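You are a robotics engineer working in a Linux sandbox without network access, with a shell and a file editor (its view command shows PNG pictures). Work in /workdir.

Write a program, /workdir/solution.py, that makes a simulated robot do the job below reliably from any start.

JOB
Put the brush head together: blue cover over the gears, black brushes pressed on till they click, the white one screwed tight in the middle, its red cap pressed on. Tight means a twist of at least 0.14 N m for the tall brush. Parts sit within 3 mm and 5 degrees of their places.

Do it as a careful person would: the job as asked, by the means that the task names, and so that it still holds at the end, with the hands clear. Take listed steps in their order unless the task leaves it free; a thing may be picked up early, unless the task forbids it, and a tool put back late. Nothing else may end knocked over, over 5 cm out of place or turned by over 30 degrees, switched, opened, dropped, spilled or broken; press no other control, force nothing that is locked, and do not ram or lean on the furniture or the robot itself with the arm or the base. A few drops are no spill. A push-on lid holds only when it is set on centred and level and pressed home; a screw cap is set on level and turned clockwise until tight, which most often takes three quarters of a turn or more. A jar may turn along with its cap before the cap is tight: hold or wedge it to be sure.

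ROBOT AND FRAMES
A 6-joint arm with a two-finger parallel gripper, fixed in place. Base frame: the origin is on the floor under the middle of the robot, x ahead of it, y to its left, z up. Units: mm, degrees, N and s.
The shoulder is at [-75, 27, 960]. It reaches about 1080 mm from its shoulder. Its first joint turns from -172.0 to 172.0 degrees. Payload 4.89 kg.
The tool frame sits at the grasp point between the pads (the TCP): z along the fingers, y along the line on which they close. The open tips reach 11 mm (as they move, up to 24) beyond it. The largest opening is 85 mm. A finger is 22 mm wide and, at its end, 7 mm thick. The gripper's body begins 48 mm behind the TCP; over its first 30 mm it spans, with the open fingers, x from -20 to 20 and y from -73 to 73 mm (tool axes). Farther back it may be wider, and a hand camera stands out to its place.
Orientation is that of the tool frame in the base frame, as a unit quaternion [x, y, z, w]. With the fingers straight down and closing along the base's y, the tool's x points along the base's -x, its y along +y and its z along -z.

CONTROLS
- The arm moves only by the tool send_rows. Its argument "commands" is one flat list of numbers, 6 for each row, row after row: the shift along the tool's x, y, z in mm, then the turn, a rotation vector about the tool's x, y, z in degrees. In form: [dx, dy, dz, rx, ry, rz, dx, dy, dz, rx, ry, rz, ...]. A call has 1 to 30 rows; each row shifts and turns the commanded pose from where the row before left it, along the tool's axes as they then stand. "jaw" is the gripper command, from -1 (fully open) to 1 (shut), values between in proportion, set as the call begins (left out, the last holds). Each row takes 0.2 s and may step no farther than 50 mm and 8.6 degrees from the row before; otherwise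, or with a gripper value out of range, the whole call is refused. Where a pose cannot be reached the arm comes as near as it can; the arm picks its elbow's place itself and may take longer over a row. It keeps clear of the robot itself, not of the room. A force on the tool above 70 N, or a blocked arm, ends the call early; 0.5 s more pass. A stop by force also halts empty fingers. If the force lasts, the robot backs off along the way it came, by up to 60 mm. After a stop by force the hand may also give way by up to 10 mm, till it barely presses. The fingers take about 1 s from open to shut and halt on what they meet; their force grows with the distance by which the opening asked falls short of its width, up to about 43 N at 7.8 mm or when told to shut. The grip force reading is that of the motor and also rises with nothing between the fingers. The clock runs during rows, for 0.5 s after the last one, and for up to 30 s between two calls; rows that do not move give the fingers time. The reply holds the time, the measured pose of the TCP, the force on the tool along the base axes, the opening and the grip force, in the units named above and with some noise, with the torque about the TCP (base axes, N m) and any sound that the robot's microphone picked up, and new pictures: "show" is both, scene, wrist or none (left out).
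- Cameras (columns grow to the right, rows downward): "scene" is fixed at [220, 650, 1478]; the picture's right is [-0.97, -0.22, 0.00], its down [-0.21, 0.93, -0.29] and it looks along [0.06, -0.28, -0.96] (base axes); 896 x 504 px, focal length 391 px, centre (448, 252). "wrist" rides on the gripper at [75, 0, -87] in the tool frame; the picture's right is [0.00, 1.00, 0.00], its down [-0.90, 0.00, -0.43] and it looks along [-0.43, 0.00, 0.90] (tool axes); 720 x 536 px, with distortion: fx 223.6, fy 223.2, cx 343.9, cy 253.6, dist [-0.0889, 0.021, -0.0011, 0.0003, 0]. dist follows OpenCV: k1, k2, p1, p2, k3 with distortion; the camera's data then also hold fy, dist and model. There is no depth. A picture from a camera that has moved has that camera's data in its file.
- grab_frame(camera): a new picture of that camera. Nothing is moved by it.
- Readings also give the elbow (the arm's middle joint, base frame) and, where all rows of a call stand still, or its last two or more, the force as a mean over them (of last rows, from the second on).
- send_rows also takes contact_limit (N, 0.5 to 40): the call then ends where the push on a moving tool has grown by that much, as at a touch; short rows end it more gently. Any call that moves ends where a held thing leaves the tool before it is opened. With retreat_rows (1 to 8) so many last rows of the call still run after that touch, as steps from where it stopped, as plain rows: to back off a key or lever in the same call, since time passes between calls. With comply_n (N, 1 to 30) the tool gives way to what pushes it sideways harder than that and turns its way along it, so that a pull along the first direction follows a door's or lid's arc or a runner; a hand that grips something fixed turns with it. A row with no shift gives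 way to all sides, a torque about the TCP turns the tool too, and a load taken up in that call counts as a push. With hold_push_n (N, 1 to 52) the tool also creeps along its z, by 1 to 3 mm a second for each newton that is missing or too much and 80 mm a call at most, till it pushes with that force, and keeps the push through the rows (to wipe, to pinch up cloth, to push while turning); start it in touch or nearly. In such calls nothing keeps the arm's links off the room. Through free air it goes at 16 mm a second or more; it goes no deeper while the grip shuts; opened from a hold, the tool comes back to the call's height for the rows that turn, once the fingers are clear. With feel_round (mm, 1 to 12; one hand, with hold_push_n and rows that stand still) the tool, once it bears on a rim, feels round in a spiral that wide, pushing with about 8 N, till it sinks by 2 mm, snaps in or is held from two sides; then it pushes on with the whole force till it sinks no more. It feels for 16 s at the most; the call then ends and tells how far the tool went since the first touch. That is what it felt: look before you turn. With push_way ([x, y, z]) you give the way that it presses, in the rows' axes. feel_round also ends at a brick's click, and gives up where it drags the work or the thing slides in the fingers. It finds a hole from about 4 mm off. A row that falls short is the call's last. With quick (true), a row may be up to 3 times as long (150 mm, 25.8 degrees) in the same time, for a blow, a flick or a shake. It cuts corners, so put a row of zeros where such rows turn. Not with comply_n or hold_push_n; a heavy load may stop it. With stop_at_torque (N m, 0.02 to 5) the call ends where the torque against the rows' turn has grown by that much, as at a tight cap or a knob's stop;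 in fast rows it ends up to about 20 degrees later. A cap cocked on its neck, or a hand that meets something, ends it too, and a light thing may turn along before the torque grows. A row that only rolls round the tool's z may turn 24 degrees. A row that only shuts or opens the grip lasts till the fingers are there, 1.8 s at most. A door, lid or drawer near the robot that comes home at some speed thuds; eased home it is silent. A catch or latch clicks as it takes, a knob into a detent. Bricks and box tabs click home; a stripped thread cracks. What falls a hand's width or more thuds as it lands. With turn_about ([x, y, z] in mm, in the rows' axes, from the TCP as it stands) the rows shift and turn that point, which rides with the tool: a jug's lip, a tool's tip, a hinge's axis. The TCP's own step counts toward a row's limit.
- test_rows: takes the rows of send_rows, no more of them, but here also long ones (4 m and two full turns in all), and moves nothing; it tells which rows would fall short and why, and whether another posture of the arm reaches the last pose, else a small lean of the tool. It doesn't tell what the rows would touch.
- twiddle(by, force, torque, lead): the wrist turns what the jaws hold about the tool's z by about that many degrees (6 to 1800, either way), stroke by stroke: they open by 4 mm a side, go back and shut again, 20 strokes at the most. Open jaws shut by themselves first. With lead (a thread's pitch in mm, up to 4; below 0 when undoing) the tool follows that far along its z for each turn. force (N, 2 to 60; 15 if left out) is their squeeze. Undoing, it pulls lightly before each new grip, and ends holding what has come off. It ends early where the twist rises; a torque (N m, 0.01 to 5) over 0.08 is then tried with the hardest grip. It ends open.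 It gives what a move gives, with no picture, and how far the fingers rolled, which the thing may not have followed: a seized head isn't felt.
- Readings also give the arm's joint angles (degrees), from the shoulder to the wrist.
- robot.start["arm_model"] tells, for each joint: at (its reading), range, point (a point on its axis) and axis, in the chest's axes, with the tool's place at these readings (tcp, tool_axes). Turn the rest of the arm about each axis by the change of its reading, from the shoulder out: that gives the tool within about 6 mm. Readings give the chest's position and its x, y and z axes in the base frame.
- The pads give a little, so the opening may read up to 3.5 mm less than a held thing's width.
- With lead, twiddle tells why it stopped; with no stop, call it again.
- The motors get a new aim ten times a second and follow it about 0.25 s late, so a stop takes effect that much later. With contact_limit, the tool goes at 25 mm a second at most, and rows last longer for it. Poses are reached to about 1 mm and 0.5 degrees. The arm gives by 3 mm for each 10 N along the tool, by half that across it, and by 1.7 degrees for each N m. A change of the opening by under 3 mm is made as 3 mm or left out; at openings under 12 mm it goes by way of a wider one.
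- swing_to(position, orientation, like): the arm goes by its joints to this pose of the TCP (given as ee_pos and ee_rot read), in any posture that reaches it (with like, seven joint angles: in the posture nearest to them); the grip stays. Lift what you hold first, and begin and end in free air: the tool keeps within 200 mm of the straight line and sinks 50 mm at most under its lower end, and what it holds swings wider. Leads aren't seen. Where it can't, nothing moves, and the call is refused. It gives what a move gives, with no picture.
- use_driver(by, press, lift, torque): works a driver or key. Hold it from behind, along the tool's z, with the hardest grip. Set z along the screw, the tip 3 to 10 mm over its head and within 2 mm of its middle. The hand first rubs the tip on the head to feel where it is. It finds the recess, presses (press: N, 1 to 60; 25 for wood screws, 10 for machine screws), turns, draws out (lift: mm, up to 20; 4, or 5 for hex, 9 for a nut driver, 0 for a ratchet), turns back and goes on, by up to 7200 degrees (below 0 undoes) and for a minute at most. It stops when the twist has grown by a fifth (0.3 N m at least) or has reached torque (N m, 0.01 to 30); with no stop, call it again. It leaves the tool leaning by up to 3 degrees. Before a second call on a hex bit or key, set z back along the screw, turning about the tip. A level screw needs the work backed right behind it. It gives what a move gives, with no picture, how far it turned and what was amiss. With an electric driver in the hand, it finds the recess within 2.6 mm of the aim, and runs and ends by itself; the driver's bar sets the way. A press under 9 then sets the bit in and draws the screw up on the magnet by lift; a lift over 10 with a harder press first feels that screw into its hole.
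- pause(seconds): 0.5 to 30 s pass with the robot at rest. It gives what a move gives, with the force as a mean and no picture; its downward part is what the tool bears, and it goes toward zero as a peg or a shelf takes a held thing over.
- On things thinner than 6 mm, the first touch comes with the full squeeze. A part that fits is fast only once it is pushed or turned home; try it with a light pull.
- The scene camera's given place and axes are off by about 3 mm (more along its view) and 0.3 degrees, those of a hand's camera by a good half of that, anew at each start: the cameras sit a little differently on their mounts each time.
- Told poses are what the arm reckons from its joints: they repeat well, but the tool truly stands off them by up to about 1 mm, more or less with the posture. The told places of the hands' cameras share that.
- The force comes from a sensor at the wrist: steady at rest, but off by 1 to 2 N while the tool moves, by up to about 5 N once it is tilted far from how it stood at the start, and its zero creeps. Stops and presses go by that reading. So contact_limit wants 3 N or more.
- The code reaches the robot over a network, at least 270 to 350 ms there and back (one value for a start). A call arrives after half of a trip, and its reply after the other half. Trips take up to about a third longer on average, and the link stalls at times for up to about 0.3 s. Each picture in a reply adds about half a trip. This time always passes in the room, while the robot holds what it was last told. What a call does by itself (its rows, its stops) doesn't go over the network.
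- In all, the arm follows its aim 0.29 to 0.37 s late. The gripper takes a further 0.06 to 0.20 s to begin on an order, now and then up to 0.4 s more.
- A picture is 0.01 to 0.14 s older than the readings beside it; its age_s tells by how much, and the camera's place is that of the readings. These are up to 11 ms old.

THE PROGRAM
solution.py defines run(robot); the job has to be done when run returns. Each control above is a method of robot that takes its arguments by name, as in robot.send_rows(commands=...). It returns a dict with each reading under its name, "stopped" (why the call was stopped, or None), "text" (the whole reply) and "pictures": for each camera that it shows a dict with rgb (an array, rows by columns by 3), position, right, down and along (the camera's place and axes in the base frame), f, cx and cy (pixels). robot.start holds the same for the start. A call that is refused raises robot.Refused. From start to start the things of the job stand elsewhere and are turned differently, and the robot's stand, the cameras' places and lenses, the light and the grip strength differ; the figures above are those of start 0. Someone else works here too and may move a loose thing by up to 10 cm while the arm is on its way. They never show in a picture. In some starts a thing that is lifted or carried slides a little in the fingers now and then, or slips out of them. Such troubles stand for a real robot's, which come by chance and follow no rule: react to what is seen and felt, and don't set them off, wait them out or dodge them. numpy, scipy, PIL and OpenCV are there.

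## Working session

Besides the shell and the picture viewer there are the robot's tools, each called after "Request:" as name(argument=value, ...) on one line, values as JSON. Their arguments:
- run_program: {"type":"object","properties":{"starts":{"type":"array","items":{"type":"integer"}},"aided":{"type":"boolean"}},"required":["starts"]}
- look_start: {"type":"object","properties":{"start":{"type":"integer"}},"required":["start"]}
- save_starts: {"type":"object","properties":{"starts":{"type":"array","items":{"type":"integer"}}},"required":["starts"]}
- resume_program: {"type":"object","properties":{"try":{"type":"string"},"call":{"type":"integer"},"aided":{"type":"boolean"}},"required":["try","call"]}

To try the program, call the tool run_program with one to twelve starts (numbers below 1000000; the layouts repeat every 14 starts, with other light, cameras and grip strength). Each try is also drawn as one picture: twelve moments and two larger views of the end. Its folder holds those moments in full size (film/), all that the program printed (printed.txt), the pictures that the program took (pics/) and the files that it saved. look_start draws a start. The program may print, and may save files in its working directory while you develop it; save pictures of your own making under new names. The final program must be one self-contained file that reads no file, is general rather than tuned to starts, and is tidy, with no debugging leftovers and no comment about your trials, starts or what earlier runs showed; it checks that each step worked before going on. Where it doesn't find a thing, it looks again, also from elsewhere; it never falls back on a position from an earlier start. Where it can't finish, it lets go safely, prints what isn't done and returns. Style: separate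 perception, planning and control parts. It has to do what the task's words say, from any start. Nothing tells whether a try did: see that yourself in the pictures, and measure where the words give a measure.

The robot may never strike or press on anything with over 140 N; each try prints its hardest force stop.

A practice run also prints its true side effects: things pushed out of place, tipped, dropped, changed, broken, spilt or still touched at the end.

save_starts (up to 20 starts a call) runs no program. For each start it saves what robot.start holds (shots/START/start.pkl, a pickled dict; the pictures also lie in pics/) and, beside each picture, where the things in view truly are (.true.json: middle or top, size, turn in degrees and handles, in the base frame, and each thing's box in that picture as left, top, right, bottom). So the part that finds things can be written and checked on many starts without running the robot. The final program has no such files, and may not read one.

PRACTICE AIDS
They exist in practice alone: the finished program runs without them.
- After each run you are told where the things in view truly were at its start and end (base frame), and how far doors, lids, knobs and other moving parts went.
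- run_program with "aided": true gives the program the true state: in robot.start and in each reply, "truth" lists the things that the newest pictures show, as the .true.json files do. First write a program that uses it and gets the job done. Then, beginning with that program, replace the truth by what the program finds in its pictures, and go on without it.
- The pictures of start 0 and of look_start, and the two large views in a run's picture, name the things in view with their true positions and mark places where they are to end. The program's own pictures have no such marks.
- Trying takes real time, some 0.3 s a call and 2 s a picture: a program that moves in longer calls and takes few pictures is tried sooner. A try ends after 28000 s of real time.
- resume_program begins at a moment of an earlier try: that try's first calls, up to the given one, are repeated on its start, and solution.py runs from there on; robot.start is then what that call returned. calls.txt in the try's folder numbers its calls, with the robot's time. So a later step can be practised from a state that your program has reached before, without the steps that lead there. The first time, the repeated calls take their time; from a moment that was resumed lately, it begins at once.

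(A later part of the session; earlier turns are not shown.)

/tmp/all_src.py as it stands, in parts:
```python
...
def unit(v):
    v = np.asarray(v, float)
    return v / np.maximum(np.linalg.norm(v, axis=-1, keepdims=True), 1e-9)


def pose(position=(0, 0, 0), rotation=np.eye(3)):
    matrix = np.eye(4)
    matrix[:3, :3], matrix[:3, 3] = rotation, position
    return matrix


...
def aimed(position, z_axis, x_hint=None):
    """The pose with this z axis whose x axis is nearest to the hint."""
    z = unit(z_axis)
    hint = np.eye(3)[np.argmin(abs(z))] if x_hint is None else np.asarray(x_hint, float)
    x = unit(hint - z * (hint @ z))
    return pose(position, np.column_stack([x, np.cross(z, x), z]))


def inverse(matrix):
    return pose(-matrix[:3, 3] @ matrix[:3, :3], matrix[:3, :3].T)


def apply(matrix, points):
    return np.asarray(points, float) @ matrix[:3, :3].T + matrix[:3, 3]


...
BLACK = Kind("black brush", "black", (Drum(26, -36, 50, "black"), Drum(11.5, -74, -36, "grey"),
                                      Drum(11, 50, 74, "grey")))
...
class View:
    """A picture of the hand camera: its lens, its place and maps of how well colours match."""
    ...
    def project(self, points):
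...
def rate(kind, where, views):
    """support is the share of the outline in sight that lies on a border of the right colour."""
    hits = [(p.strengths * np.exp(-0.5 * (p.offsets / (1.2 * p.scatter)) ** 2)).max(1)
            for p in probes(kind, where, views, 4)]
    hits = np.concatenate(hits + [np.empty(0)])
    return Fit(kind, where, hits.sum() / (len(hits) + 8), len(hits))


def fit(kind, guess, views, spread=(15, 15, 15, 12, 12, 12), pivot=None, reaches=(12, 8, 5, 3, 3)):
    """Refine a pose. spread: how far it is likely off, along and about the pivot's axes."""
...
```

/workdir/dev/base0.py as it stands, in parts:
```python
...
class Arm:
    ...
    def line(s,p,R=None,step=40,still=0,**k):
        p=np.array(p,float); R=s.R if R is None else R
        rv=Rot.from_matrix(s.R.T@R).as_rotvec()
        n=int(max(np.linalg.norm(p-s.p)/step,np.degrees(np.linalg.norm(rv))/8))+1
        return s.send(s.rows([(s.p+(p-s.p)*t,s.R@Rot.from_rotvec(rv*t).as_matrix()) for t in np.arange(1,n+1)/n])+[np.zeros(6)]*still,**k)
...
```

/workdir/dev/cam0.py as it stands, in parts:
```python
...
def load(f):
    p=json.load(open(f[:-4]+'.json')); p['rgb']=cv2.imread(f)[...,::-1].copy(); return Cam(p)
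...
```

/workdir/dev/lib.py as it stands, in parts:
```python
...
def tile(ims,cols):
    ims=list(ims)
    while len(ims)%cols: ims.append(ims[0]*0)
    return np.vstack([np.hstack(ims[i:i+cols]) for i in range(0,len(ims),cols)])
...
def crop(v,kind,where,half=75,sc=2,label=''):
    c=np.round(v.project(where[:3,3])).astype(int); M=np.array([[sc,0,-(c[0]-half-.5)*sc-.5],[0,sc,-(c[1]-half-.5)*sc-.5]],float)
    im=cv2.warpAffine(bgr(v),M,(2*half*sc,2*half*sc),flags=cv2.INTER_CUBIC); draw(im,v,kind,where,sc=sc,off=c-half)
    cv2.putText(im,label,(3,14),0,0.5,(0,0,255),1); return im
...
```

```bash
cd /workdir && cat src/g_job.py dev/debug.py dev/lib.py
```

```text
# ======================================================================================
# The job
# ======================================================================================

NEEDED = {COVER: 1, BLACK: 4, WHITE: 1, CAP: 1}
HOPS = [(0, 0), (3.5, 0), (-3.5, 0), (0, 3.5), (0, -3.5), (7, 0), (-7, 0), (4, 4), (-4, -4), (4, -4), (-4, 4)]
PRESS_FORCE = 56
TIGHT_TORQUE = 0.2
THREAD_PITCH = 1.7
ATTEMPTS = 7


class Workplace:
    """What is known of the bench and the things on it, kept up by looking."""

    def __init__(self, arm):
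        self.arm = arm
        self.balance, self.mount = None, np.eye(4)
        self.bench = self.board = self.drive = None
        self.loose, self.mounted, self.views = [], [], []

    def obstacles(self, but=()):
        if self.bench is None:
            return furniture(Bench(280, 280 + BENCH_DEPTH, -30)) + [block((250, -200, 0), (900, 1400, 960))]
        found = furniture(self.bench)
        if self.board is not None:
            found += board_solids(self.board)
        if self.drive is not None:
            found += solids(DRIVE, self.drive)
        for thing in self.loose + self.mounted:
            if not any(thing is other for other in but):
                found += solids(thing.kind, thing.pose)
        return found

    def room(self, load=NO_BALLS):
        return Room(self.obstacles(), self.arm.opening, load)

    def go_to_any(self, options):
        """Go to the first of these poses that can be reached; returns whether there was one."""
        room = self.room()
        for goal in options:
            way = room.worst([goal]) > 14 and route(room, self.arm.tool, goal)
            if way:
                self.arm.follow(way)
                return True
        return False

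    def view(self, hide_mounted=True):
        view = View(self.arm.picture(), self.arm.opening, self.arm.tool, self.balance, self.mount)
        for seat in self.mounted if hide_mounted else ():
            if seat.kind is not COVER:
                balls = part_balls(seat.kind, seat.pose)
                view.hide(balls[:, :3], balls[:, 3])
        return view

    def missing(self, kind):
        return NEEDED[kind] - sum(thing.kind is kind for thing in self.loose + self.mounted)

    def explore(self):
        """The first survey: find the bench, the drive and the loose parts."""
        shots = []
        for shift in (0, 90, -90):
            for options in sweep(shift):
                if self.go_to_any(options):
                    shots.append((self.arm.picture(), self.arm.opening, self.arm.tool))
            self.balance = grey_balance([shot[0] for shot in shots])
            views = [View(*shot, self.balance) for shot in shots]
            bench = find_bench(views)
            drives = find(DRIVE, views, bench)
            if drives:
                break
        else:
            raise Setback("the drive is nowhere to be seen")
        self.bench, self.drive = bench, drives[0].pose
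        self.note(views)
        self.measure_drive(views)
        self.note(views)

    def measure_drive(self, far_views):
        """Look at the gears with the hand turned all ways: this also tells the camera's offset."""
        home = np.degrees(np.arctan2(*(SHOULDER - self.drive[:3, 3])[1::-1]))
        views = list(far_views)
        for heading, side in ((-80, -70), (10, 0), (100, 70), (190, 0)):
            options = [tool for away in (200, 260, 320) for lean, bearing in ((20, side), (25, side / 2), (35, 0))
                       for tool in lookouts(self.drive[:3, 3], away, lean, home + bearing,
                                            (home + 180 + heading, home + 150 + heading))]
            if self.go_to_any(options):
                views.append(self.view())
        self.drive, self.mount = calibrate(self.drive, views)

    def note(self, views):
        """Take in what these views show; things that they don't cover are remembered."""
        self.views = views
        self.loose = [thing for thing in self.loose if sightings(thing, views) < 2]
        for kind in NEEDED:
            if sum(seat.kind is kind for seat in self.mounted) < NEEDED[kind]:
                found = [thing for thing in find(kind, views, self.bench)
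                         if not any(overlap(thing, seat) for seat in self.mounted)]
                kept = [thing for thing in self.loose
                        if thing.kind is kind and not any(overlap(thing, other) for other in found)]
                self.loose = [thing for thing in self.loose if thing.kind is not kind]
                self.loose += (found + kept)[:self.missing(kind)]
        if sum(bool(view.clear.any()) for view in views) > 3:
            self.board = find_board(views, self.bench)

    def survey(self, shift=0):
        self.arm.grip(FULL_OPENING)
        self.note([self.view() for options in sweep(shift) if self.go_to_any(options)])

    def look_round(self, point, count=2):
        """Views of a point from different sides."""
        blockers = Room(furniture(self.bench)[1:] + [solid for seat in self.mounted if seat.kind is not COVER
                                                     for solid in solids(seat.kind, seat.pose)], 0)
        options = [tool for away, lean in ((270, 22), (300, 8), (300, 38), (370, 22)) for bearing in range(0, 360, 45)
                   for tool in lookouts(point, away, lean, bearing, range(0, 360, 90))]
        views = []
        for _ in range(count):
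            def cost(tool):
                sight = apply(tool, CAMERA_IN_TOOL) - point
                line = np.column_stack([point + np.linspace(0.1, 1, 12)[:, None] * sight, np.zeros(12)])
                spread = min((angle_between(sight, view.eye - point) for view in views), default=90)
                return (travel(self.arm.tool, tool) / 60 + np.linalg.norm(sight) / 100
                        + max(0, 45 - blockers.gap(line)) / 10 + max(0, 38 - spread) / 4)

            if self.go_to_any(sorted(options, key=cost)):
                views.append(self.view())
        return views


class Assembler:
    """Takes the parts to their seats, one after the other."""

    def __init__(self, robot):
        self.arm = Arm(robot)
        self.place = Workplace(self.arm)
        self.part = self.grasp = self.hold = None
        self.failed_holds = []

    # ---- Picking ----

    def choose(self, seat):
        """The loose part that is easiest to take to this seat, with its plan."""
        plans = [(choose_grasp(part, self.place.obstacles(but=[part]), seat, self.arm.tool, self.failed_holds), part)
                 for part in self.place.loose if part.kind is seat.kind]
        return min(((plan, part) for plan, part in plans if plan), key=lambda pair: pair[0].cost, default=(None, None))

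    def locate(self, seat):
        """Look for a part for this seat, first where one was seen, then all over the bench."""
        for shift in (None, 0, 80, -80):
            if shift is not None:
                self.place.survey(shift)
            plan, part = self.choose(seat)
            known = [thing for thing in self.place.loose if thing.kind is seat.kind]
            if known:
                self.place.note(self.place.look_round((part or known[0]).pose[:3, 3]))
                plan, part = self.choose(seat)
            if plan and sightings(part, self.place.views) >= 2:
                return part, plan.grasp
        raise Setback("none is in sight and within reach")

    def pick(self, part, grasp):
        arm = self.arm
        arm.grip(grasp.opening)
        way = route(self.place.room(), arm.tool, pick_poses(part.pose @ grasp.hold)[0])
        if not way:
            self.failed_holds.append(part.pose @ grasp.hold)
            raise Setback("there is no free way to it")
        arm.follow(way)
        view = self.place.view()
        near = fit(part.kind, part.pose, [view], (6, 6, 6, 5, 5, 5), reaches=(8, 5, 3))
        if near.support < 0.3 or distance(near.pose, part.pose) > 7:
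            raise Setback("it is not where it was")
        tool = fit(part.kind, near.pose, self.place.views + [view], (3, 3, 3, 3, 3, 3), reaches=(4, 3)).pose @ grasp.hold
        arm.follow([tool @ pose(-0.8 * APPROACH * Z)])
        arm.feel(tool, 6, pace=4)
        if distance(arm.tool, tool) < 3:
            arm.grip(25 if part.kind is CAP else 0)
            if grasp.width - 5 < arm.opening < grasp.width + 3:
                self.part, self.grasp, self.hold = part, grasp, inverse(tool @ inverse(grasp.hold)) @ arm.tool
                self.place.loose = [thing for thing in self.place.loose if thing is not part]
                arm.follow([moved(arm.tool, LIFT * Z)], pace=12)
                return
            arm.grip(grasp.opening)
        self.failed_holds.append(tool)
        arm.follow([tool @ pose(-APPROACH * Z)], pace=15)
        raise Setback("the fingers did not get hold of it")

    def check_grip(self):
        if self.arm.opening < self.grasp.width - 6:
            raise Setback("it slipped out of the fingers")

    def measure_hold(self):
        """See how the part sits in the fingers now."""
        self.check_grip()
        views, pivot = [self.place.view(hide_mounted=False)], self.arm.tool @ pose(14 * Z)
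        guess = self.arm.tool @ inverse(self.hold)
        spread = (3, 0.7, 3, 1, 5, 2)
        best = fit(self.part.kind, guess, views, spread, pivot, reaches=(8, 5, 3, 3))
        if best.support < 0.5:
            for shift, angle in itertools.product((0, -7, 7), (0, -8, 8, -18, 18, -30, 30)):
                slid = pivot @ screw((0, 0, shift, 0, angle, 0)) @ inverse(pivot) @ guess
                found = fit(self.part.kind, slid, views, spread, pivot)
                if found.support > best.support + 0.04:
                    best = found
        if best.support > 0.25:
            self.hold = inverse(best.pose) @ self.arm.tool
        return best

    # ---- Setting on ----

    def carry(self, seat):
        """Bring the held part over its seat; returns the place that suits the arm."""
        arm = self.arm
        place = choose_place(self.place.room(), self.hold, seat, arm.tool)[1]
        load = part_balls(seat.kind, inverse(self.hold))
        way = place is not None and route(self.place.room(load), arm.tool, moved(place, seat.entry * Z) @ self.hold,
                                          inverse(self.hold)[:3, 3])
        if not way:
            raise Setback("there is no free way to its seat")
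        arm.follow(way, pace=30)
        return place

    def line_up(self, place, rise):
        """Hold the part upright, this high over a place, correcting for how it sits in the fingers."""
        for _ in range(4):
            self.arm.follow([moved(place, rise * Z) @ self.hold], pace=12)
            self.measure_hold()
            off = step_between(moved(place, rise * Z), self.arm.tool @ inverse(self.hold))
            if np.linalg.norm(off[:3]) < 2.5 and np.linalg.norm(off[3:5]) < 2:
                break
        self.arm.follow([moved(place, rise * Z) @ self.hold], pace=12)

    def height_over(self, place):
        return (self.arm.tool @ inverse(self.hold))[2, 3] - place[2, 3]

    def set_on(self, seat, place):
        """Lower the part onto its seat; where it lands on a tip, lift it and try close by."""
        arm = self.arm
        self.line_up(place, seat.entry)
        ahead = aimed((0, 0, 0), Z, arm.tool[:3, 0] - arm.tool[:3, 2])
        for hop in HOPS:
            aim = moved(place, apply(ahead, (*hop, 0)))
            self.line_up(aim, seat.mouth + 10)
            free = arm.force
            for limit in (5, 7, 9):
                touched = arm.feel(moved(arm.tool, -(self.height_over(place) + 5) * Z), limit)
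                self.check_grip()
                if not touched or not seat.slack < self.height_over(place) < seat.mouth - 4:
                    break
                arm.unload(free)
            if self.height_over(place) < seat.slack:
                arm.unload(free)
                return
        raise Setback("it does not slide onto its seat")

    def let_go(self):
        self.arm.grip(self.grasp.width + 16)
        self.part = None
        self.arm.follow([self.arm.tool @ pose(-35 * Z), moved(self.arm.tool @ pose(-35 * Z), 20 * Z)], pace=15)

    def put_back(self):
        """Lay a held part down where it came from."""
        arm, tool = self.arm, self.part.pose @ self.hold
        load = part_balls(self.part.kind, inverse(self.hold))
        for rise in (0, 60, 120, 180):
            way = route(self.place.room(load), moved(arm.tool, rise * Z), moved(tool, LIFT * Z), inverse(self.hold)[:3, 3])
            if way and self.place.room(load).worst([moved(arm.tool, rise * Z)]) > 0:
                arm.follow([moved(arm.tool, rise * Z)], pace=12)
                arm.follow(way, pace=30)
                break
        arm.feel(moved(arm.tool, (tool[2, 3] - arm.tool[2, 3] - 10) * Z), 5, pace=4)
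        self.place.loose.append(self.part)
        self.failed_holds.append(tool)
        self.let_go()

    # ---- Making fast ----

    def press(self, seat):
        """Push a part home with the shut fingertips; returns whether it clicked."""
        arm, clicks = self.arm, self.arm.clicks
        top = apply(seat.pose, max(drum.high for drum in seat.kind.drums) * Z)
        others = [thing for thing in self.place.mounted if thing is seat or seat.kind is CAP and thing.kind is WHITE]
        tool = choose_press(Room(self.place.obstacles(but=others), 0), top, arm.tool)
        way = tool is not None and route(self.place.room(), arm.tool, moved(tool, 22 * Z))
        if not way:
            raise Setback("there is no room to press it")
        arm.follow(way)
        arm.grip(0)
        free = arm.force
        touched = arm.feel(moved(tool, -8 * Z), 5)
        height = arm.tool[2, 3] - tool[2, 3]
        for _ in range(25 if touched else 0):
            push = arm.force - free
            if arm.clicks > clicks or push[2] > PRESS_FORCE:
                break
            arm.nudge((0.25 * push[0], 0.25 * push[1], -2.5))
        arm.unload(free)
        arm.follow([moved(tool, 25 * Z)], pace=12)
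        if not touched:
            raise Setback("it is not on its seat")
        return arm.clicks > clicks

    def screw_tight(self, seat):
        """Turn the white brush clockwise, stroke by stroke, till it resists hard enough."""
        arm = self.arm
        found = choose_stroke(Room(self.place.obstacles(but=[seat]), 38), seat.pose, arm.tool)
        way = found and route(self.place.room(), arm.tool, moved(seat.pose @ found[0], 50 * Z))
        if not way:
            raise Setback("there is no room to turn it")
        hold, stroke = found
        arm.follow(way)
        arm.grip(38)
        rise, squeeze, tight, twist = 3 * THREAD_PITCH, 3.5, 0, 0
        arm.feel(moved(seat.pose @ hold, rise * Z), 6, pace=4)
        for _ in range(int(6 * 360 / stroke)):
            poses = [moved(seat.pose @ turn(Z, -angle) @ hold, max(0, rise - THREAD_PITCH * angle / 360) * Z)
                     for angle in np.linspace(0, 20 if tight else stroke, 17)]
            arm.follow(poses[:1])
            arm.grip(22 - squeeze)
            if not 19 < arm.opening < 25:
                arm.grip(38)
                raise Setback("it is not on its seat")
            arm.follow(poses)
            loaded = np.r_[arm.force, arm.torque]
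            arm.grip(38)
            change = loaded - np.r_[arm.force, arm.torque]
            lever = (arm.tool[:3, 3] - seat.pose[:3, 3]) / 1000
            twist = (change[3:] + np.cross(lever, change[:3]))[2]
            rise = max(0, rise - THREAD_PITCH * stroke / 360)
            tight = tight + 1 if twist > TIGHT_TORQUE else 0
            if tight == 2:
                break
            if 0.1 < twist <= TIGHT_TORQUE:
                squeeze += 1.5
            arm.follow(poses[::-1])
        arm.follow([moved(arm.tool, 50 * Z)], pace=15)
        return tight > 0

    def sits_right(self, seat):
        views = self.place.look_round(seat.pose[:3, 3])
        found = max((fit(COVER, seat.pose @ turn(Z, yaw), views) for yaw in (0, 90)), key=lambda f: f.support)
        off = step_between(seat.pose, found.pose)
        return found.support > 0.4 and np.linalg.norm(off[:3]) < 2.7 and angle_between(found.pose[:3, 2], Z) < 3

    # ---- The order of work ----

    def mount(self, seat):
        """One attempt at one seat; returns whether the part is known to be fast."""
        self.pick(*self.locate(seat))
        place = self.carry(seat)
        clicks = self.arm.clicks
        self.set_on(seat, place)
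        self.let_go()
        seat = seat._replace(pose=place)
        self.place.mounted.append(seat)
        try:
            if seat.kind is COVER:
                if not self.sits_right(seat):
                    raise Setback("it does not sit right")
                return True
            if seat.kind is WHITE:
                return self.screw_tight(seat)
            return self.arm.clicks > clicks or self.press(seat)
        except Setback:
            self.place.mounted.pop()
            raise

    def recover(self):
        """After a setback: end with empty, free fingers."""
        if self.part and self.arm.opening > self.grasp.width - 6:
            self.put_back()
        self.part = None

    def assemble(self):
        """Returns what is not done."""
        self.place.explore()
        undone, todo = [], seats(self.place.drive)
        while todo:
            seat = todo[0]
            for _ in range(ATTEMPTS):
                try:
                    if not self.mount(seat):
                        undone.append(f"{seat.kind.name}: on its seat, but not known to be fast")
                    todo.pop(0)
                    break
                except Setback as setback:
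                    print(f"{seat.kind.name}: {setback}")
                    self.recover()
            else:
                return undone + [f"{seat.kind.name}: not mounted" for seat in todo]
        return undone


def run(robot):
    assembler = Assembler(robot)
    undone = assembler.assemble()
    print("Not done: " + "; ".join(undone) if undone else "The brush head is assembled.")


# ---------------- development logging (not part of the final program) ----------------
import pickle, time
np.set_printoptions(precision=1, suppress=True, linewidth=200)
_n = [0]; _A = [None]; _clock = [0]; _calls = [0]
def _yaw(p): return np.degrees(np.arctan2(p[1, 0], p[0, 0]))
def _d(f): return '%s %s ax%s s%.2f' % (f.kind.name[:5], f.pose[:3, 3], np.round(f.pose[:3, 2] * 100).astype(int), f.support)
def _log(*a): print('[%4.0f #%d p%d]' % (_clock[0], _calls[0], _n[0] - 1), *a)
def _wrap(cls, name, after):
    old = getattr(cls, name)
    def new(self, *a, **k):
        r = old(self, *a, **k); after(self, r, *a); return r
    setattr(cls, name, new)
def _pic(self):
    o = self.robot.grab_frame(camera='wrist'); pic = o['pictures']['wrist']; _calls[0] += 1
    P = _A[0].place
    pickle.dump(dict(pic={k: v for k, v in pic.items() if k != 'rgb'}, p=self.tool[:3, 3], R=self.tool[:3, :3], opening=self.opening, truth=o.get('truth'),
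                     mount=P.mount, balance=P.balance, hold=_A[0].hold, mounted=[(s.kind.name, s.pose) for s in P.mounted]), open('v%03d.pkl' % _n[0], 'wb'))
    _n[0] += 1
    return pic
Arm.picture = _pic
def _rd(self, r, reply):
    _clock[0] = reply.get('clock', 0); _calls[0] += 'text' in reply and reply is not self.robot.start
    for l in reply.get('text', '').splitlines():
        if l.startswith('heard'): _log(l)
    if self.stopped and 'as was asked' not in self.stopped: _log('STOPPED', self.stopped)
_wrap(Arm, '_read', _rd)
_wrap(Arm, 'feel', lambda s, r, g, *a: _log('  feel', r, 'left', g[:3, 3] - s.tool[:3, 3], 'F', s.force))
_wrap(Workplace, 'note', lambda s, r, v: _log('note', len(v), ' | '.join(_d(f) for f in s.loose)))
_wrap(Workplace, 'measure_drive', lambda s, r, v: _log('drive', s.bench, s.drive[:3, 3], '%.1f' % _yaw(s.drive), 'mount', np.round(step_between(np.eye(4), s.mount), 2).tolist()))
_wrap(Assembler, 'locate', lambda s, r, seat: _log('LOCATE', _d(r[0]), 'slant %.0f lean %.0f open %d' % (angle_between(r[1].hold[:3, 2], -Z), angle_between((r[0].pose @ r[1].hold)[:3, 2], -Z), r[1].opening)))
_wrap(Assembler, 'pick', lambda s, r, *a: _log('picked', s.arm.opening))
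_wrap(Assembler, 'measure_hold', lambda s, r: _log('  hold s%.2f n%d' % (r.support, r.count), step_between(inverse(s.grasp.hold), inverse(s.hold)), 'at', r.pose[:3, 3]))
_wrap(Assembler, 'set_on', lambda s, r, seat, place: _log('set on %.1f' % s.height_over(place), 'q', joints_for(s.arm.tool)))
_wrap(Assembler, 'press', lambda s, r, seat: _log('pressed', r))
_wrap(Assembler, 'screw_tight', lambda s, r, seat: _log('screwed', r))
_wrap(Arm, 'unload', lambda s, r, free: _log('  unloaded', s.force - free))
_wrap(Arm, 'nudge', lambda s, r, sh: _log('    nudge z%.1f' % s.tool[2, 3], s.force))
_init = Assembler.__init__
def _i(self, robot): _init(self, robot); _A[0] = self
Assembler.__init__ = _i
import glob,pickle,sys,json,warnings
src=''.join(open(f).read() for f in sorted(glob.glob('/workdir/src/[a-z]_*.py')))
open('/tmp/all_src.py','w').write(src)
exec(compile(src,'/tmp/all_src.py','exec'))
np.set_printoptions(precision=1,suppress=True,linewidth=200)
def load_views(files,opening=85,bal=None):
    D=[pickle.load(open(f,'rb')) for f in files]
    bal=grey_balance([d['pic'] for d in D]) if bal is None else bal
    T={}
    for d in D:
        for t in d.get('truth') or []: T[(t['name'],tuple(t['centre']))]=t
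    return [View(d['pic'],opening,pose(d['p'],d['R']),bal) for d in D],list(T.values())
def survey(s): return load_views([f'/workdir/runs/010_start{s}/s{k}.pkl' for k in range(5)])
STARTS=[0,2,3,4,5,6,7,8,9,10,11,13]
def bgr(v): return np.ascontiguousarray(np.clip(v.rgb,0,255).astype(np.uint8)[...,::-1])
def tile(ims,cols):
    ims=list(ims)
    while len(ims)%cols: ims.append(ims[0]*0)
    return np.vstack([np.hstack(ims[i:i+cols]) for i in range(0,len(ims),cols)])
def draw(im,v,kind,where,col=(0,255,255),sc=1,off=(0,0)):
    for e in outline(kind,where,v):
        for u in (v.project(e.points)-off+.5)*sc-.5:
            if abs(u).max()<5000: cv2.circle(im,(int(round(u[0])),int(round(u[1]))),1 if sc>1 else 0,col,-1)
def crop(v,kind,where,half=75,sc=2,label=''):
    c=np.round(v.project(where[:3,3])).astype(int); M=np.array([[sc,0,-(c[0]-half-.5)*sc-.5],[0,sc,-(c[1]-half-.5)*sc-.5]],float)
    im=cv2.warpAffine(bgr(v),M,(2*half*sc,2*half*sc),flags=cv2.INTER_CUBIC); draw(im,v,kind,where,sc=sc,off=c-half)
    cv2.putText(im,label,(3,14),0,0.5,(0,0,255),1); return im
def bestview(V,where): return min(V,key=lambda v:np.linalg.norm((v.project(where[:3,3])-[344,135])*[.4,1]))
NAME={'black brush':'short brush','white brush':'tall brush','red cap':'bumper cap','blue cover':'gear cover','drive':'brush drive'}
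def err(f,T):
    ts=[t for t in T if t['name']==NAME[f.kind.name]]
    c=apply(f.pose,{'blue cover':8,'drive':7}.get(f.kind.name,0)*Z)
    if not ts: return np.full(3,999.),None
    t=min(ts,key=lambda t:np.linalg.norm(c-t['centre'])); return c-t['centre'],t
```

```bash
cd /workdir && ls runs/013_start2 | head -20; ls runs/013_start2/pics | head -8; ls runs/013_start2/pics | wc -l; ls runs/013_start2/v*.pkl | wc -l; head -c 1500 runs/013_start2/calls.txt; echo; head -c 9000 runs/013_start2/printed.txt
```

```text
calls.txt
film
film.png
pics
printed.txt
solution.py
v000.pkl
v001.pkl
v002.pkl
v003.pkl
v004.pkl
v005.pkl
v006.pkl
v007.pkl
v008.pkl
v009.pkl
v010.pkl
v011.pkl
v012.pkl
v013.pkl
000_scene.json
000_scene.png
000_wrist.json
000_wrist.png
003_wrist.json
003_wrist.png
005_wrist.json
005_wrist.png
600
298
1 5.4 s send_rows
2 5.8 s grab_frame
3 8.5 s send_rows
4 8.8 s grab_frame
5 11.3 s send_rows
6 11.7 s grab_frame
7 14.2 s send_rows
8 14.5 s grab_frame
9 17.0 s send_rows
10 17.4 s grab_frame
11 19.9 s send_rows
12 20.2 s grab_frame
13 30.6 s send_rows
14 31.0 s grab_frame
15 38.2 s send_rows
16 45.1 s send_rows
17 47.1 s send_rows
18 47.5 s grab_frame
19 51.7 s send_rows
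20 52.0 s grab_frame
21 57.1 s send_rows
22 57.5 s grab_frame
23 65.2 s send_rows
24 65.5 s grab_frame
25 72.7 s send_rows
26 73.9 s send_rows
27 74.2 s grab_frame
28 78.2 s send_rows
29 80.3 s send_rows
30 80.6 s grab_frame
31 82.4 s send_rows
32 85.7 s send_rows
33 87.9 s send_rows
34 90.2 s send_rows
35 95.0 s send_rows
36 96.6 s send_rows
37 96.9 s grab_frame
38 98.8 s send_rows
39 100.7 s send_rows
40 101.0 s grab_frame
41 102.8 s send_rows
42 109.5 s send_rows
43 111.1 s send_rows
44 113.0 s send_rows
45 115.4 s send_rows
46 117.7 s send_rows
47 118.1 s grab_frame
48 121.6 s send_rows
49 122.0 s grab_frame
50 126.3 s send_rows
51 126.6 s grab_frame
52 129.9 s send_rows
53 130.2 s grab_frame
54 133.5 s send_rows
55 140.5 s send_rows
56 141.8 s send_rows
57 142.2 s grab_frame
58 145.2 s send_rows
59 145.5 s grab_frame
60 148.7 s send_rows
61 149.0 s grab_frame
62 152.4 s send_rows
63 156.0 s send_rows
64 156.3 s grab_frame
65 159.3 s send_rows
66 159.6 s grab_frame
67 162.8 s send_rows
68 163.1 s grab_frame
69 166.4 s send_rows
70 169.9 s send_rows
71 170.3 s grab_frame
72 172.0 s send_rows
73 175.4 s se
[  20 #12 p5] note 6 blue  [411.7 921.1 766. ] ax[ -1  -9 100] s0.85 | black [485.2 340.3 779.8] ax[28 96  0] s0.74 | black [631.8 342.8 773. ] ax[-68  73   2] s0.73 | black [337.6 567.4 771.2] ax[100   0   1] s0.62 | black [541.9 507.6 782.7] ax[-66  75   2] s0.54 | white [332.6 488.  778.5] ax[93 36  8] s0.67 | red c [444.6 486.1 768.9] ax[  8  -5 100] s0.78
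[  57 #22 p9] drive Bench(front=284.0, back=666.0, end=-28.0) [480.  660.9 779.7] 0.0 mount [-1.12, -1.12, 0.22, -0.41, 0.16, -0.04]
[  57 #22 p9] note 6 blue  [412.  921.7 768.7] ax[ -1  -9 100] s0.85 | black [632.1 344.7 772.7] ax[-68  73   3] s0.73 | black [485.6 341.6 780.7] ax[28 96  0] s0.73 | black [338.3 568.7 772.1] ax[100   0   1] s0.62 | black [542.1 509.3 783.2] ax[-66  75   2] s0.55 | white [332.8 489.3 778.9] ax[93 36  7] s0.67 | red c [445.  487.5 769.5] ax[  8 -10  99] s0.80
[  74 #27 p11] note 2 blue  [411.9 920.6 770.4] ax[ -1  -7 100] s0.75 | black [632.1 344.7 772.7] ax[-68  73   3] s0.73 | black [485.6 341.6 780.7] ax[28 96  0] s0.73 | black [338.3 568.7 772.1] ax[100   0   1] s0.62 | black [542.1 509.3 783.2] ax[-66  75   2] s0.55 | white [332.8 489.3 778.9] ax[93 36  7] s0.67 | red c [445.  487.5 769.5] ax[  8 -10  99] s0.80
[  74 #27 p11] LOCATE blue  [411.9 920.6 770.4] ax[ -1  -7 100] s0.75 slant 12 lean 16 open 48
[  86 #32 p12]   feel False left [-0.6  0.8 -0.8] F [-0.8 -0.8  0.3]
[  90 #34 p12] picked 30.1
[  97 #37 p13]   hold s0.71 n122 [ 0.8  0.7 -1.6  0.1 -0.6 -0.2] at [481.3 660.3 862.5]
[ 101 #40 p14]   hold s0.71 n124 [ 0.9  0.8 -2.   0.3 -0.5 -0.1] at [479.9 660.5 836.5]
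[ 110 #42 p14]   feel True left [ 0.  -0.7 -3.2] F [-0.3 -0.4  0.6]
[ 111 #43 p14]   unloaded [-0.1 -0.2  1.1]
[ 111 #43 p14] set on -2.3 q [ 48.3  41.8  85.7 136.1  81.9 138.7]
[ 130 #53 p18] note 2 black [485.4 341.2 782.5] ax[28 96 -2] s0.67 | black [630.2 343.6 776.2] ax[-68  73   1] s0.63 | black [338.3 568.7 772.1] ax[100   0   1] s0.62 | black [542.1 509.3 783.2] ax[-66  75   2] s0.55 | white [332.8 489.3 778.9] ax[93 36  7] s0.67 | red c [445.  487.5 769.5] ax[  8 -10  99] s0.80
[ 130 #53 p18] LOCATE black [485.4 341.2 782.5] ax[28 96 -2] s0.67 slant 55 lean 36 open 44
black brush: it is not where it was
[ 149 #61 p21] note 2 black [485.9 342.  782.2] ax[28 96 -2] s0.66 | black [630.3 344.7 774.8] ax[-68  74   1] s0.61 | black [338.3 568.7 772.1] ax[100   0   1] s0.62 | black [542.1 509.3 783.2] ax[-66  75   2] s0.55 | white [332.7 487.5 781.5] ax[93 35  8] s0.64 | red c [445.  487.5 769.5] ax[  8 -10  99] s0.80
[ 149 #61 p21] LOCATE black [485.9 342.  782.2] ax[28 96 -2] s0.66 slant 55 lean 36 open 44
black brush: it is not where it was
[ 163 #68 p24] note 2 black [486.  342.2 782.3] ax[28 96 -2] s0.66 | black [630.1 344.6 775.4] ax[-68  73   2] s0.59 | black [338.3 568.7 772.1] ax[100   0   1] s0.62 | black [542.1 509.3 783.2] ax[-66  75   2] s0.55 | white [332.6 487.  781.9] ax[93 34  9] s0.62 | red c [445.  487.5 769.5] ax[  8 -10  99] s0.80
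[ 163 #68 p24] LOCATE black [486.  342.2 782.3] ax[28 96 -2] s0.66 slant 55 lean 36 open 44
[ 175 #73 p25]   feel False left [-0.9  0.7 -0.4] F [2.  0.7 2.3]
[ 180 #75 p25] picked 21.7
[ 187 #78 p26]   hold s0.58 n106 [ 1.6 -0.6 -0.6 -0.1  1.9 -0.3] at [523.2 702.  928.3]
[ 191 #81 p27]   hold s0.56 n111 [ 1.8 -0.1 -3.3  0.1  2.2 -0.1] at [523.6 703.  903.3]
[ 193 #83 p28]   hold s0.56 n111 [ 1.7 -0.  -3.6  0.1  2.8 -0.1] at [522.3 703.3 906.6]
[ 201 #85 p28]   feel True left [-0.2 -0.4 -4.2] F [-1.  -1.5  0.1]
[ 202 #86 p28]   unloaded [ 0.3 -0.   1.4]
[ 202 #86 p28] set on -0.8 q [ 36.   42.   86.4 165.4  50.1 -40.3]
[ 214 #91 p28]   feel True left [-0.5  0.1 -9.1] F [-0.8 -1.1  0.8]
[ 216 #92 p28]     nudge z964.6 [-1.  -1.1  4.8]
[ 217 #93 p28]     nudge z964.5 [-1.1 -1.1  8.3]
[ 219 #94 p28]     nudge z964.5 [-1.3 -1.1 11.7]
[ 221 #95 p28]     nudge z964.3 [-1.6 -0.9 16.9]
[ 223 #96 p28]     nudge z964.3 [-1.7 -2.  20.5]
[ 224 #97 p28]     nudge z964.2 [-1.7 -1.6 25.5]
[ 226 #98 p28]     nudge z964.1 [-1.6 -1.1 29.5]
[ 228 #99 p28] heard: snap
[ 228 #99 p28]     nudge z963.0 [-2.8 -1.3 31.8]
[ 232 #101 p28]     nudge z963.4 [ 0.3 -1.7  7. ]
[ 235 #103 p28]     nudge z963.4 [-0.8 -0.7  2.1]
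[ 237 #104 p28]   unloaded [0.5 0.7 2.8]
[ 239 #105 p28] pressed True
[ 248 #109 p30] note 2 black [631.6 343.6 776.5] ax[-68  74   0] s0.63 | black [542.4 507.7 785.6] ax[-65  76   0] s0.52 | black [338.3 568.7 772.1] ax[100   0   1] s0.62 | white [332.6 487.  781.9] ax[93 34  9] s0.62 | red c [445.8 486.3 770.3] ax[ 23 -10  97] s0.70
[ 248 #109 p30] LOCATE black [631.6 343.6 776.5] ax[-68  74   0] s0.63 slant 55 lean 38 open 44
[ 263 #114 p31]   feel False left [ 0.2 -0.7  0.6] F [0.2 0.  1.4]
[ 268 #116 p31] picked 22.0
[ 274 #119 p32]   hold s0.56 n109 [ 1.6 -0.3 -2.9  0.9  1.9  0.2] at [438.2 702.3 927.7]
[ 276 #121 p33]   hold s0.53 n114 [ 3.3 -0.8 -3.5  0.2 -0.5  0.2] at [437.1 701.4 929.4]
[ 278 #123 p34]   hold s0.56 n109 [ 2.1 -0.1 -2.8  1.   2.   0.3] at [438.  704.  929.7]
[ 281 #125 p35]   hold s0.56 n108 [ 1.8 -0.4 -2.6  1.   2.5  0.2] at [437.3 704.2 930.4]
[ 284 #128 p36]   hold s0.59 n108 [ 1.9 -0.3 -2.9  1.   2.3  0.3] at [437.7 703.3 906.2]
[ 292 #130 p36]   feel True left [ 0.2  0.6 -4.2] F [-1.2 -1.9  0.6]
[ 294 #131 p36]   unloaded [-0.1 -0.5  1.8]
[ 294 #131 p36] set on -0.8 q [ 40.7  37.   97.5 175.2  53.3 -34.5]
[ 305 #136 p36]   feel True left [-0.3  0.  -9.1] F [-1.  -1.3  0.5]
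[ 307 #137 p36]     nudge z964.5 [-1.2 -1.4  4.8]
[ 309 #138 p36]     nudge z964.4 [-1.2 -1.4  8.4]
[ 310 #139 p36]     nudge z964.3 [-1.1 -1.5 12.3]
[ 312 #140 p36] heard: snap
[ 312 #140 p36]     nudge z963.3 [-1.7 -2.  16.2]
[ 316 #142 p36]     nudge z963.5 [ 0.6 -2.   2.3]
[ 319 #144 p36]     nudge z963.5 [-0.5 -1.3  0.3]
[ 320 #145 p36]   unloaded [-0.   0.2  0.7]
[ 322 #146 p36] pressed True
[ 331 #150 p38] note 2 black [546.1 505.5 790.9] ax[-58  78  25] s0.50 | black [338.3 568.7 772.1] ax[100   0   1] s0.62 | white [332.6 487.  781.9] ax[93 34  9] s0.62 | red c [445.7 488.  770.9] ax[  4  -7 100] s0.72
[ 331 #150 p38] LOCATE black [546.1 505.5 790.9] ax[-58  78  25] s0.50 slant 55 lean 34 open 44
black brush: it is not where it was
[ 347 #157 p41] note 2 black [339.8 567.7 775.6] ax[100   0   2] s0.62 | black [541.4 510.1 784.1] ax[-65  76   4] s0.49 | white [334.4 488.7 781.1] ax[93 35  7] s0.63 | red c [445.7 487.8 770.7] ax[  6   1 100] s0.74
[ 347 #157 p41] LOCATE black [541.4 510.1 784.1] ax[-65  76   4] s0.49 slant 55 lean 43 open 44
[ 360 #162 p42]   feel False left [-0.7  0.5 -0.3] F [-0.1 -0.1  0.8]
[ 365 #164 p42] picked 23.4
[ 370 #167 p43]   hold s0.41 n106 [-2.2  0.9 -1.2  1.8  3.1  0.2] at [523.9 620.5 927.7]
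[ 373 #169 p44]   hold s0.43 n106 [-1.9  0.5 -1.1  2.1  3.7  0.2] at [522.1 618.1 930.2]
[ 377 #172 p45]   hold s0.42 n115 [ 0.  -0.4 -1.2  2.8  4.8  0.2] at [520.8 616.3 906.7]
[ 380 #174 p46]   hold s0.44 n116 [ 0.2 -0.9 -1.6  2.5  4.6  0.1] at [522.2 618.5 906.2]
[ 384 #176 p46]   feel True left [ -0.1  -0.3 -34.9] F [-0.7 -1.5  0.3]
[ 386 #178 p47]   hold s0.43 n115 [-0.3 -0.3 -1.5  2.6  4.4  0.2] at [520.5 616.1 906.7]
[ 391 #180 p47]   feel True left [  0.4   0.7 -35.1] F [-0.9 -1.4  0. ]
[ 393 #182 p48]   hold s0.42 n115 [-0.3 -0.1 -1.2  2.8  4.5  0.3] at [524.1 621.3 906.9]
[ 398 #184 p48]   feel True left [ -0.3  -0.2 -35. ] F [-0.4 -1.4  0. ]
[ 400 #186 p49]   hold s0.43 n115 [ 0.  -0.5 -1.3  2.6  4.4  0.2] at [524.8 615.3 906.6]
[ 405 #188 p49]   feel True left [ -0.2  -0.1 -35. ] F [-0.5 -1.3 -0.1]
[ 406 #190 p50]   hold s0.43 n115 [-0.   0.  -1.3  2.7  4.3  0.3] at [519.8 620.9 906.6]
[ 412 #192 p50]   feel True left [  0.1  -0.3 -35.3] F [-0.5 -1.5  0.4]
[ 413 #194 p51]   hold s0.44 n115 [-0.1 -0.4 -1.5  2.7  4.5  0.3] at [518.6 613.2 906.1]
[ 418 #196 p51]   feel True left [ -0.6   0.3 -35.2] F [-0.5 -1.5  0. ]
[ 420 #198 p52]   hold s0.43 n115 [-0.  -0.4 -1.1  2.7  4.3  0.3] at [525.8 623.7 907.1]
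[ 425 #200 p52]   feel True left [  0.2  -0.2 -34.7] F [-0.6 -1.5  0. ]
[ 427 #202 p53]   hold s0.43 n115 [ 0.3 -0.5 -1.2  2.8  4.5  0.3] at [524.  613.  906.5]
[ 432 #204 p53]   feel True left [  0.   -0.1 -35.5] F [-0.9 -1.6 -0.3]
[ 433 #206 p54]   hold s0.43 n115 [ 0.2 -0.4 -1.2  2.7  4.3  0.3] at [521.2 623.8 906.4]
[ 438 #208 p54]   feel True left [ -0.2  -0.5 -34.6] F [-0.5 -1.1  0. ]
[ 440 #210 p55]   hold s0.42 n115 [ 0.4  0.1 -0.9  2.8  3.9  0.5] at [516.6 617.6 906.8]
[ 445 #212 p55]   feel True left [ -0.1  -0.3 -35.8] F [-0.4 -1.6  0.1]
[ 447 #214 p56]   hold s0.41 n114 [ 0.3 -0.7 -1.2  2.5  4.4  0.2] at [527.2 619.9 906.3]
[ 452 #216 p56]   feel True left [ -0.4  -0.1 -34.8] F [-0.8 -1.6 -0.5]
black brush: it does not slide onto its seat
[ 463 #219 p56]   feel True left [  0.   -0.5 -15.5] F [ 0.8 -0.2  0.9]
[ 477 #225 p58] note 2 black [539.7 510.2 783.1] ax[ 61 -79  -3] s0.65 | black [339.8 567.7 775.6] ax[100   0   2] s0.62 | white [334.1 488.6 781.4] ax[93 36  6] s0.61 | red c [445.7 488.  770.6] ax[  4  -6 100] s0.72
[ 477 #225 p58] LOCATE black [539.7 510.2 783.1] ax[ 61 -79 
```

```bash
cd /workdir && df -h . | tail -1; du -sh runs; cat >> dev/lib.py <<'EOF'
def rload(run,k,hide=False):
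    d=pickle.load(open(f'/workdir/runs/{run}/v{k:03d}.pkl','rb'))
    files=[f for f in sorted(glob.glob(f'/workdir/runs/{run}/pics/*_wrist.png'),key=lambda f:int(f.split('/')[-1].split('_')[0])) if not f.endswith('/000_wrist.png')]
    files=files[len(files)-len(glob.glob(f'/workdir/runs/{run}/v*.pkl')):]
    d['pic']['rgb']=cv2.imread(files[k])[...,::-1].copy()
    return d
def rviews(run,ks,mount=None):
    last=pickle.load(open(sorted(glob.glob(f'/workdir/runs/{run}/v*.pkl'))[-1],'rb'))
    out=[]
    for k in ks:
        d=rload(run,k)
        v=View(d['pic'],d['opening'],pose(d['p'],d['R']),last['balance'],last['mount'] if mount is None else mount); v.d=d; out.append(v)
    return out
EOF
cat > /tmp/t.py <<'EOF'
exec(open('/workdir/dev/lib.py').read())
V=rviews('013_start2',[17,18,19,22,25,39])
P=aimed((485.9,342,782.2),(.28,.96,-.02))
ims=[]
for v in V[:5]:
    f=fit(BLACK,P,[v],(6,6,6,5,5,5),reaches=(8,5,3)); print(f.support,f.count,f.pose[:3,3],f.pose[:3,2]*100, rate(BLACK,P,[v])[2:])
    ims.append(crop(v,BLACK,P,half=110,sc=2))
print([ (t['name'],t['centre']) for t in V[2].d['truth']])
cv2.imwrite('/tmp/a.png',tile(ims,3))
EOF
python /tmp/t.py
```

```text
/dev/vda        252G  2.0G   80G   3% /
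481M	runs
0.7380640361961848 158 [485.6 338.6 776.5] [29.  95.3 -9.1] (np.float64(0.5983302487956899), 156)
0.7254435491634438 143 [483.7 342.3 778.3] [28.9 95.7  1. ] (np.float64(0.6264681593490005), 141)
0.6132990540590605 153 [485.9 335.9 771.6] [ 25.7  95.8 -13. ] (np.float64(0.5184208639315564), 149)
0.5351170142458611 153 [485.6 336.2 772.3] [ 26.3  95.8 -11.5] (np.float64(0.503693025419218), 149)
0.5235539257062144 151 [485.7 336.3 775.5] [25.9 96.4 -5.9] (np.float64(0.48521007182962345), 149)
[('brush drive', [480.0, 660.0, 786.0]), ('gear cover', [480.0, 660.0, 795.0]), ('short brush', [542.0, 509.0, 785.0]), ('short brush', [486.0, 341.0, 784.0]), ('short brush', [340.0, 567.0, 777.0]), ('short brush', [631.0, 344.0, 777.0]), ('tall brush', [332.0, 488.0, 782.0]), ('bumper cap', [445.0, 487.0, 770.0]), ('brush head brush board', [470.0, 415.0, 762.0]), ('brush head cover board', [470.0, 870.0, 758.0])]
```

View /tmp/a.png

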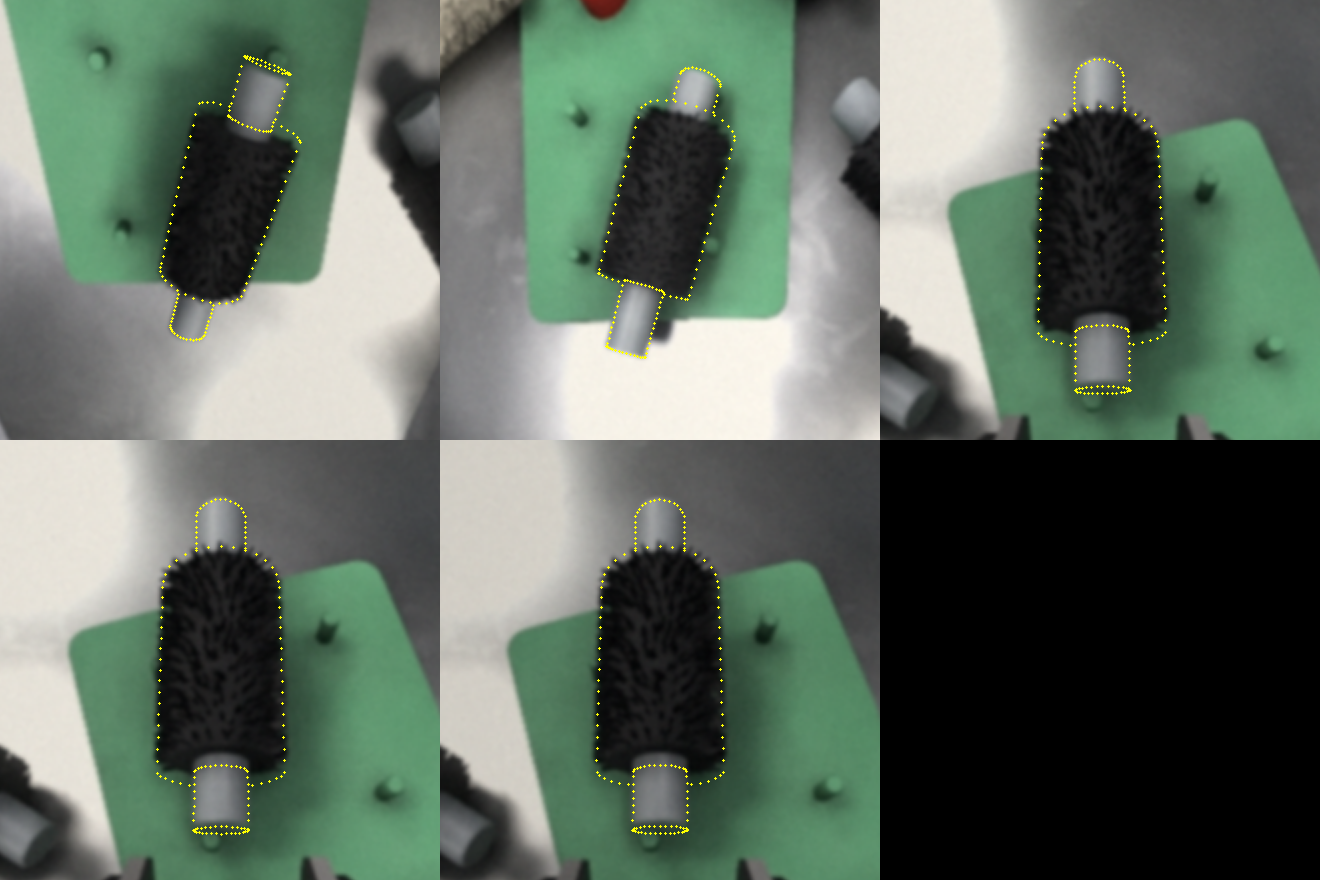

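```bash
cd /workdir && cat > /tmp/t.py <<'EOF'
exec(open('/workdir/dev/lib.py').read())
# unwrap: sample the picture on the plane through the axis facing the eye
def flat(v,P,sc=3,L=110,W=45):
    z=P[:3,2]; x=unit(np.cross(z,v.eye-P[:3,3]))
    a,b=np.meshgrid(np.arange(-W,W,1/sc),np.arange(L,-L,-1/sc))
    pts=P[:3,3]+a[...,None]*x+b[...,None]*z
    rgb=v.d['pic']['rgb'].astype(np.float32)
    im=cv2.remap(rgb,*np.moveaxis(v.project(pts).astype(np.float32),-1,0),cv2.INTER_CUBIC)
    im=(255*(np.clip(im,0,255)/255)**0.6).astype(np.uint8)[...,::-1].copy()
    for h in range(-100,101,10):
        y=int((L-h)*sc); cv2.line(im,(0,y),(12,y),(0,0,255),1); cv2.putText(im,str(h),(14,y+4),0,0.35,(0,0,255),1)
    e=apply(inverse(P),v.eye); cv2.putText(im,'ez %.0f r %.0f'%(e[2],np.hypot(*e[:2])),(60,14),0,0.5,(255,0,0),1)
    return im
V=rviews('013_start2',[1,2,17,18,19])
P=aimed((486,341,784),(.28,.96,0))
ims=[flat(v,P) for v in V]
V=rviews('013_start2',[3,4,38,41,42])
P=aimed((542,509,785),(.64,-.77,-.02))
ims+=[flat(v,P) for v in V]
cv2.imwrite('/tmp/a.png',tile(ims,5))
print(V[0].d['truth'][2])
EOF
python /tmp/t.py
```

```text
{'name': 'short brush', 'centre': [542.0, 509.0, 785.0], 'size': [54.0, 54.0, 148.0], 'yaw': -139.0, 'tilt': 90, 'foot_top_z': [757.0, 813.0]}
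```

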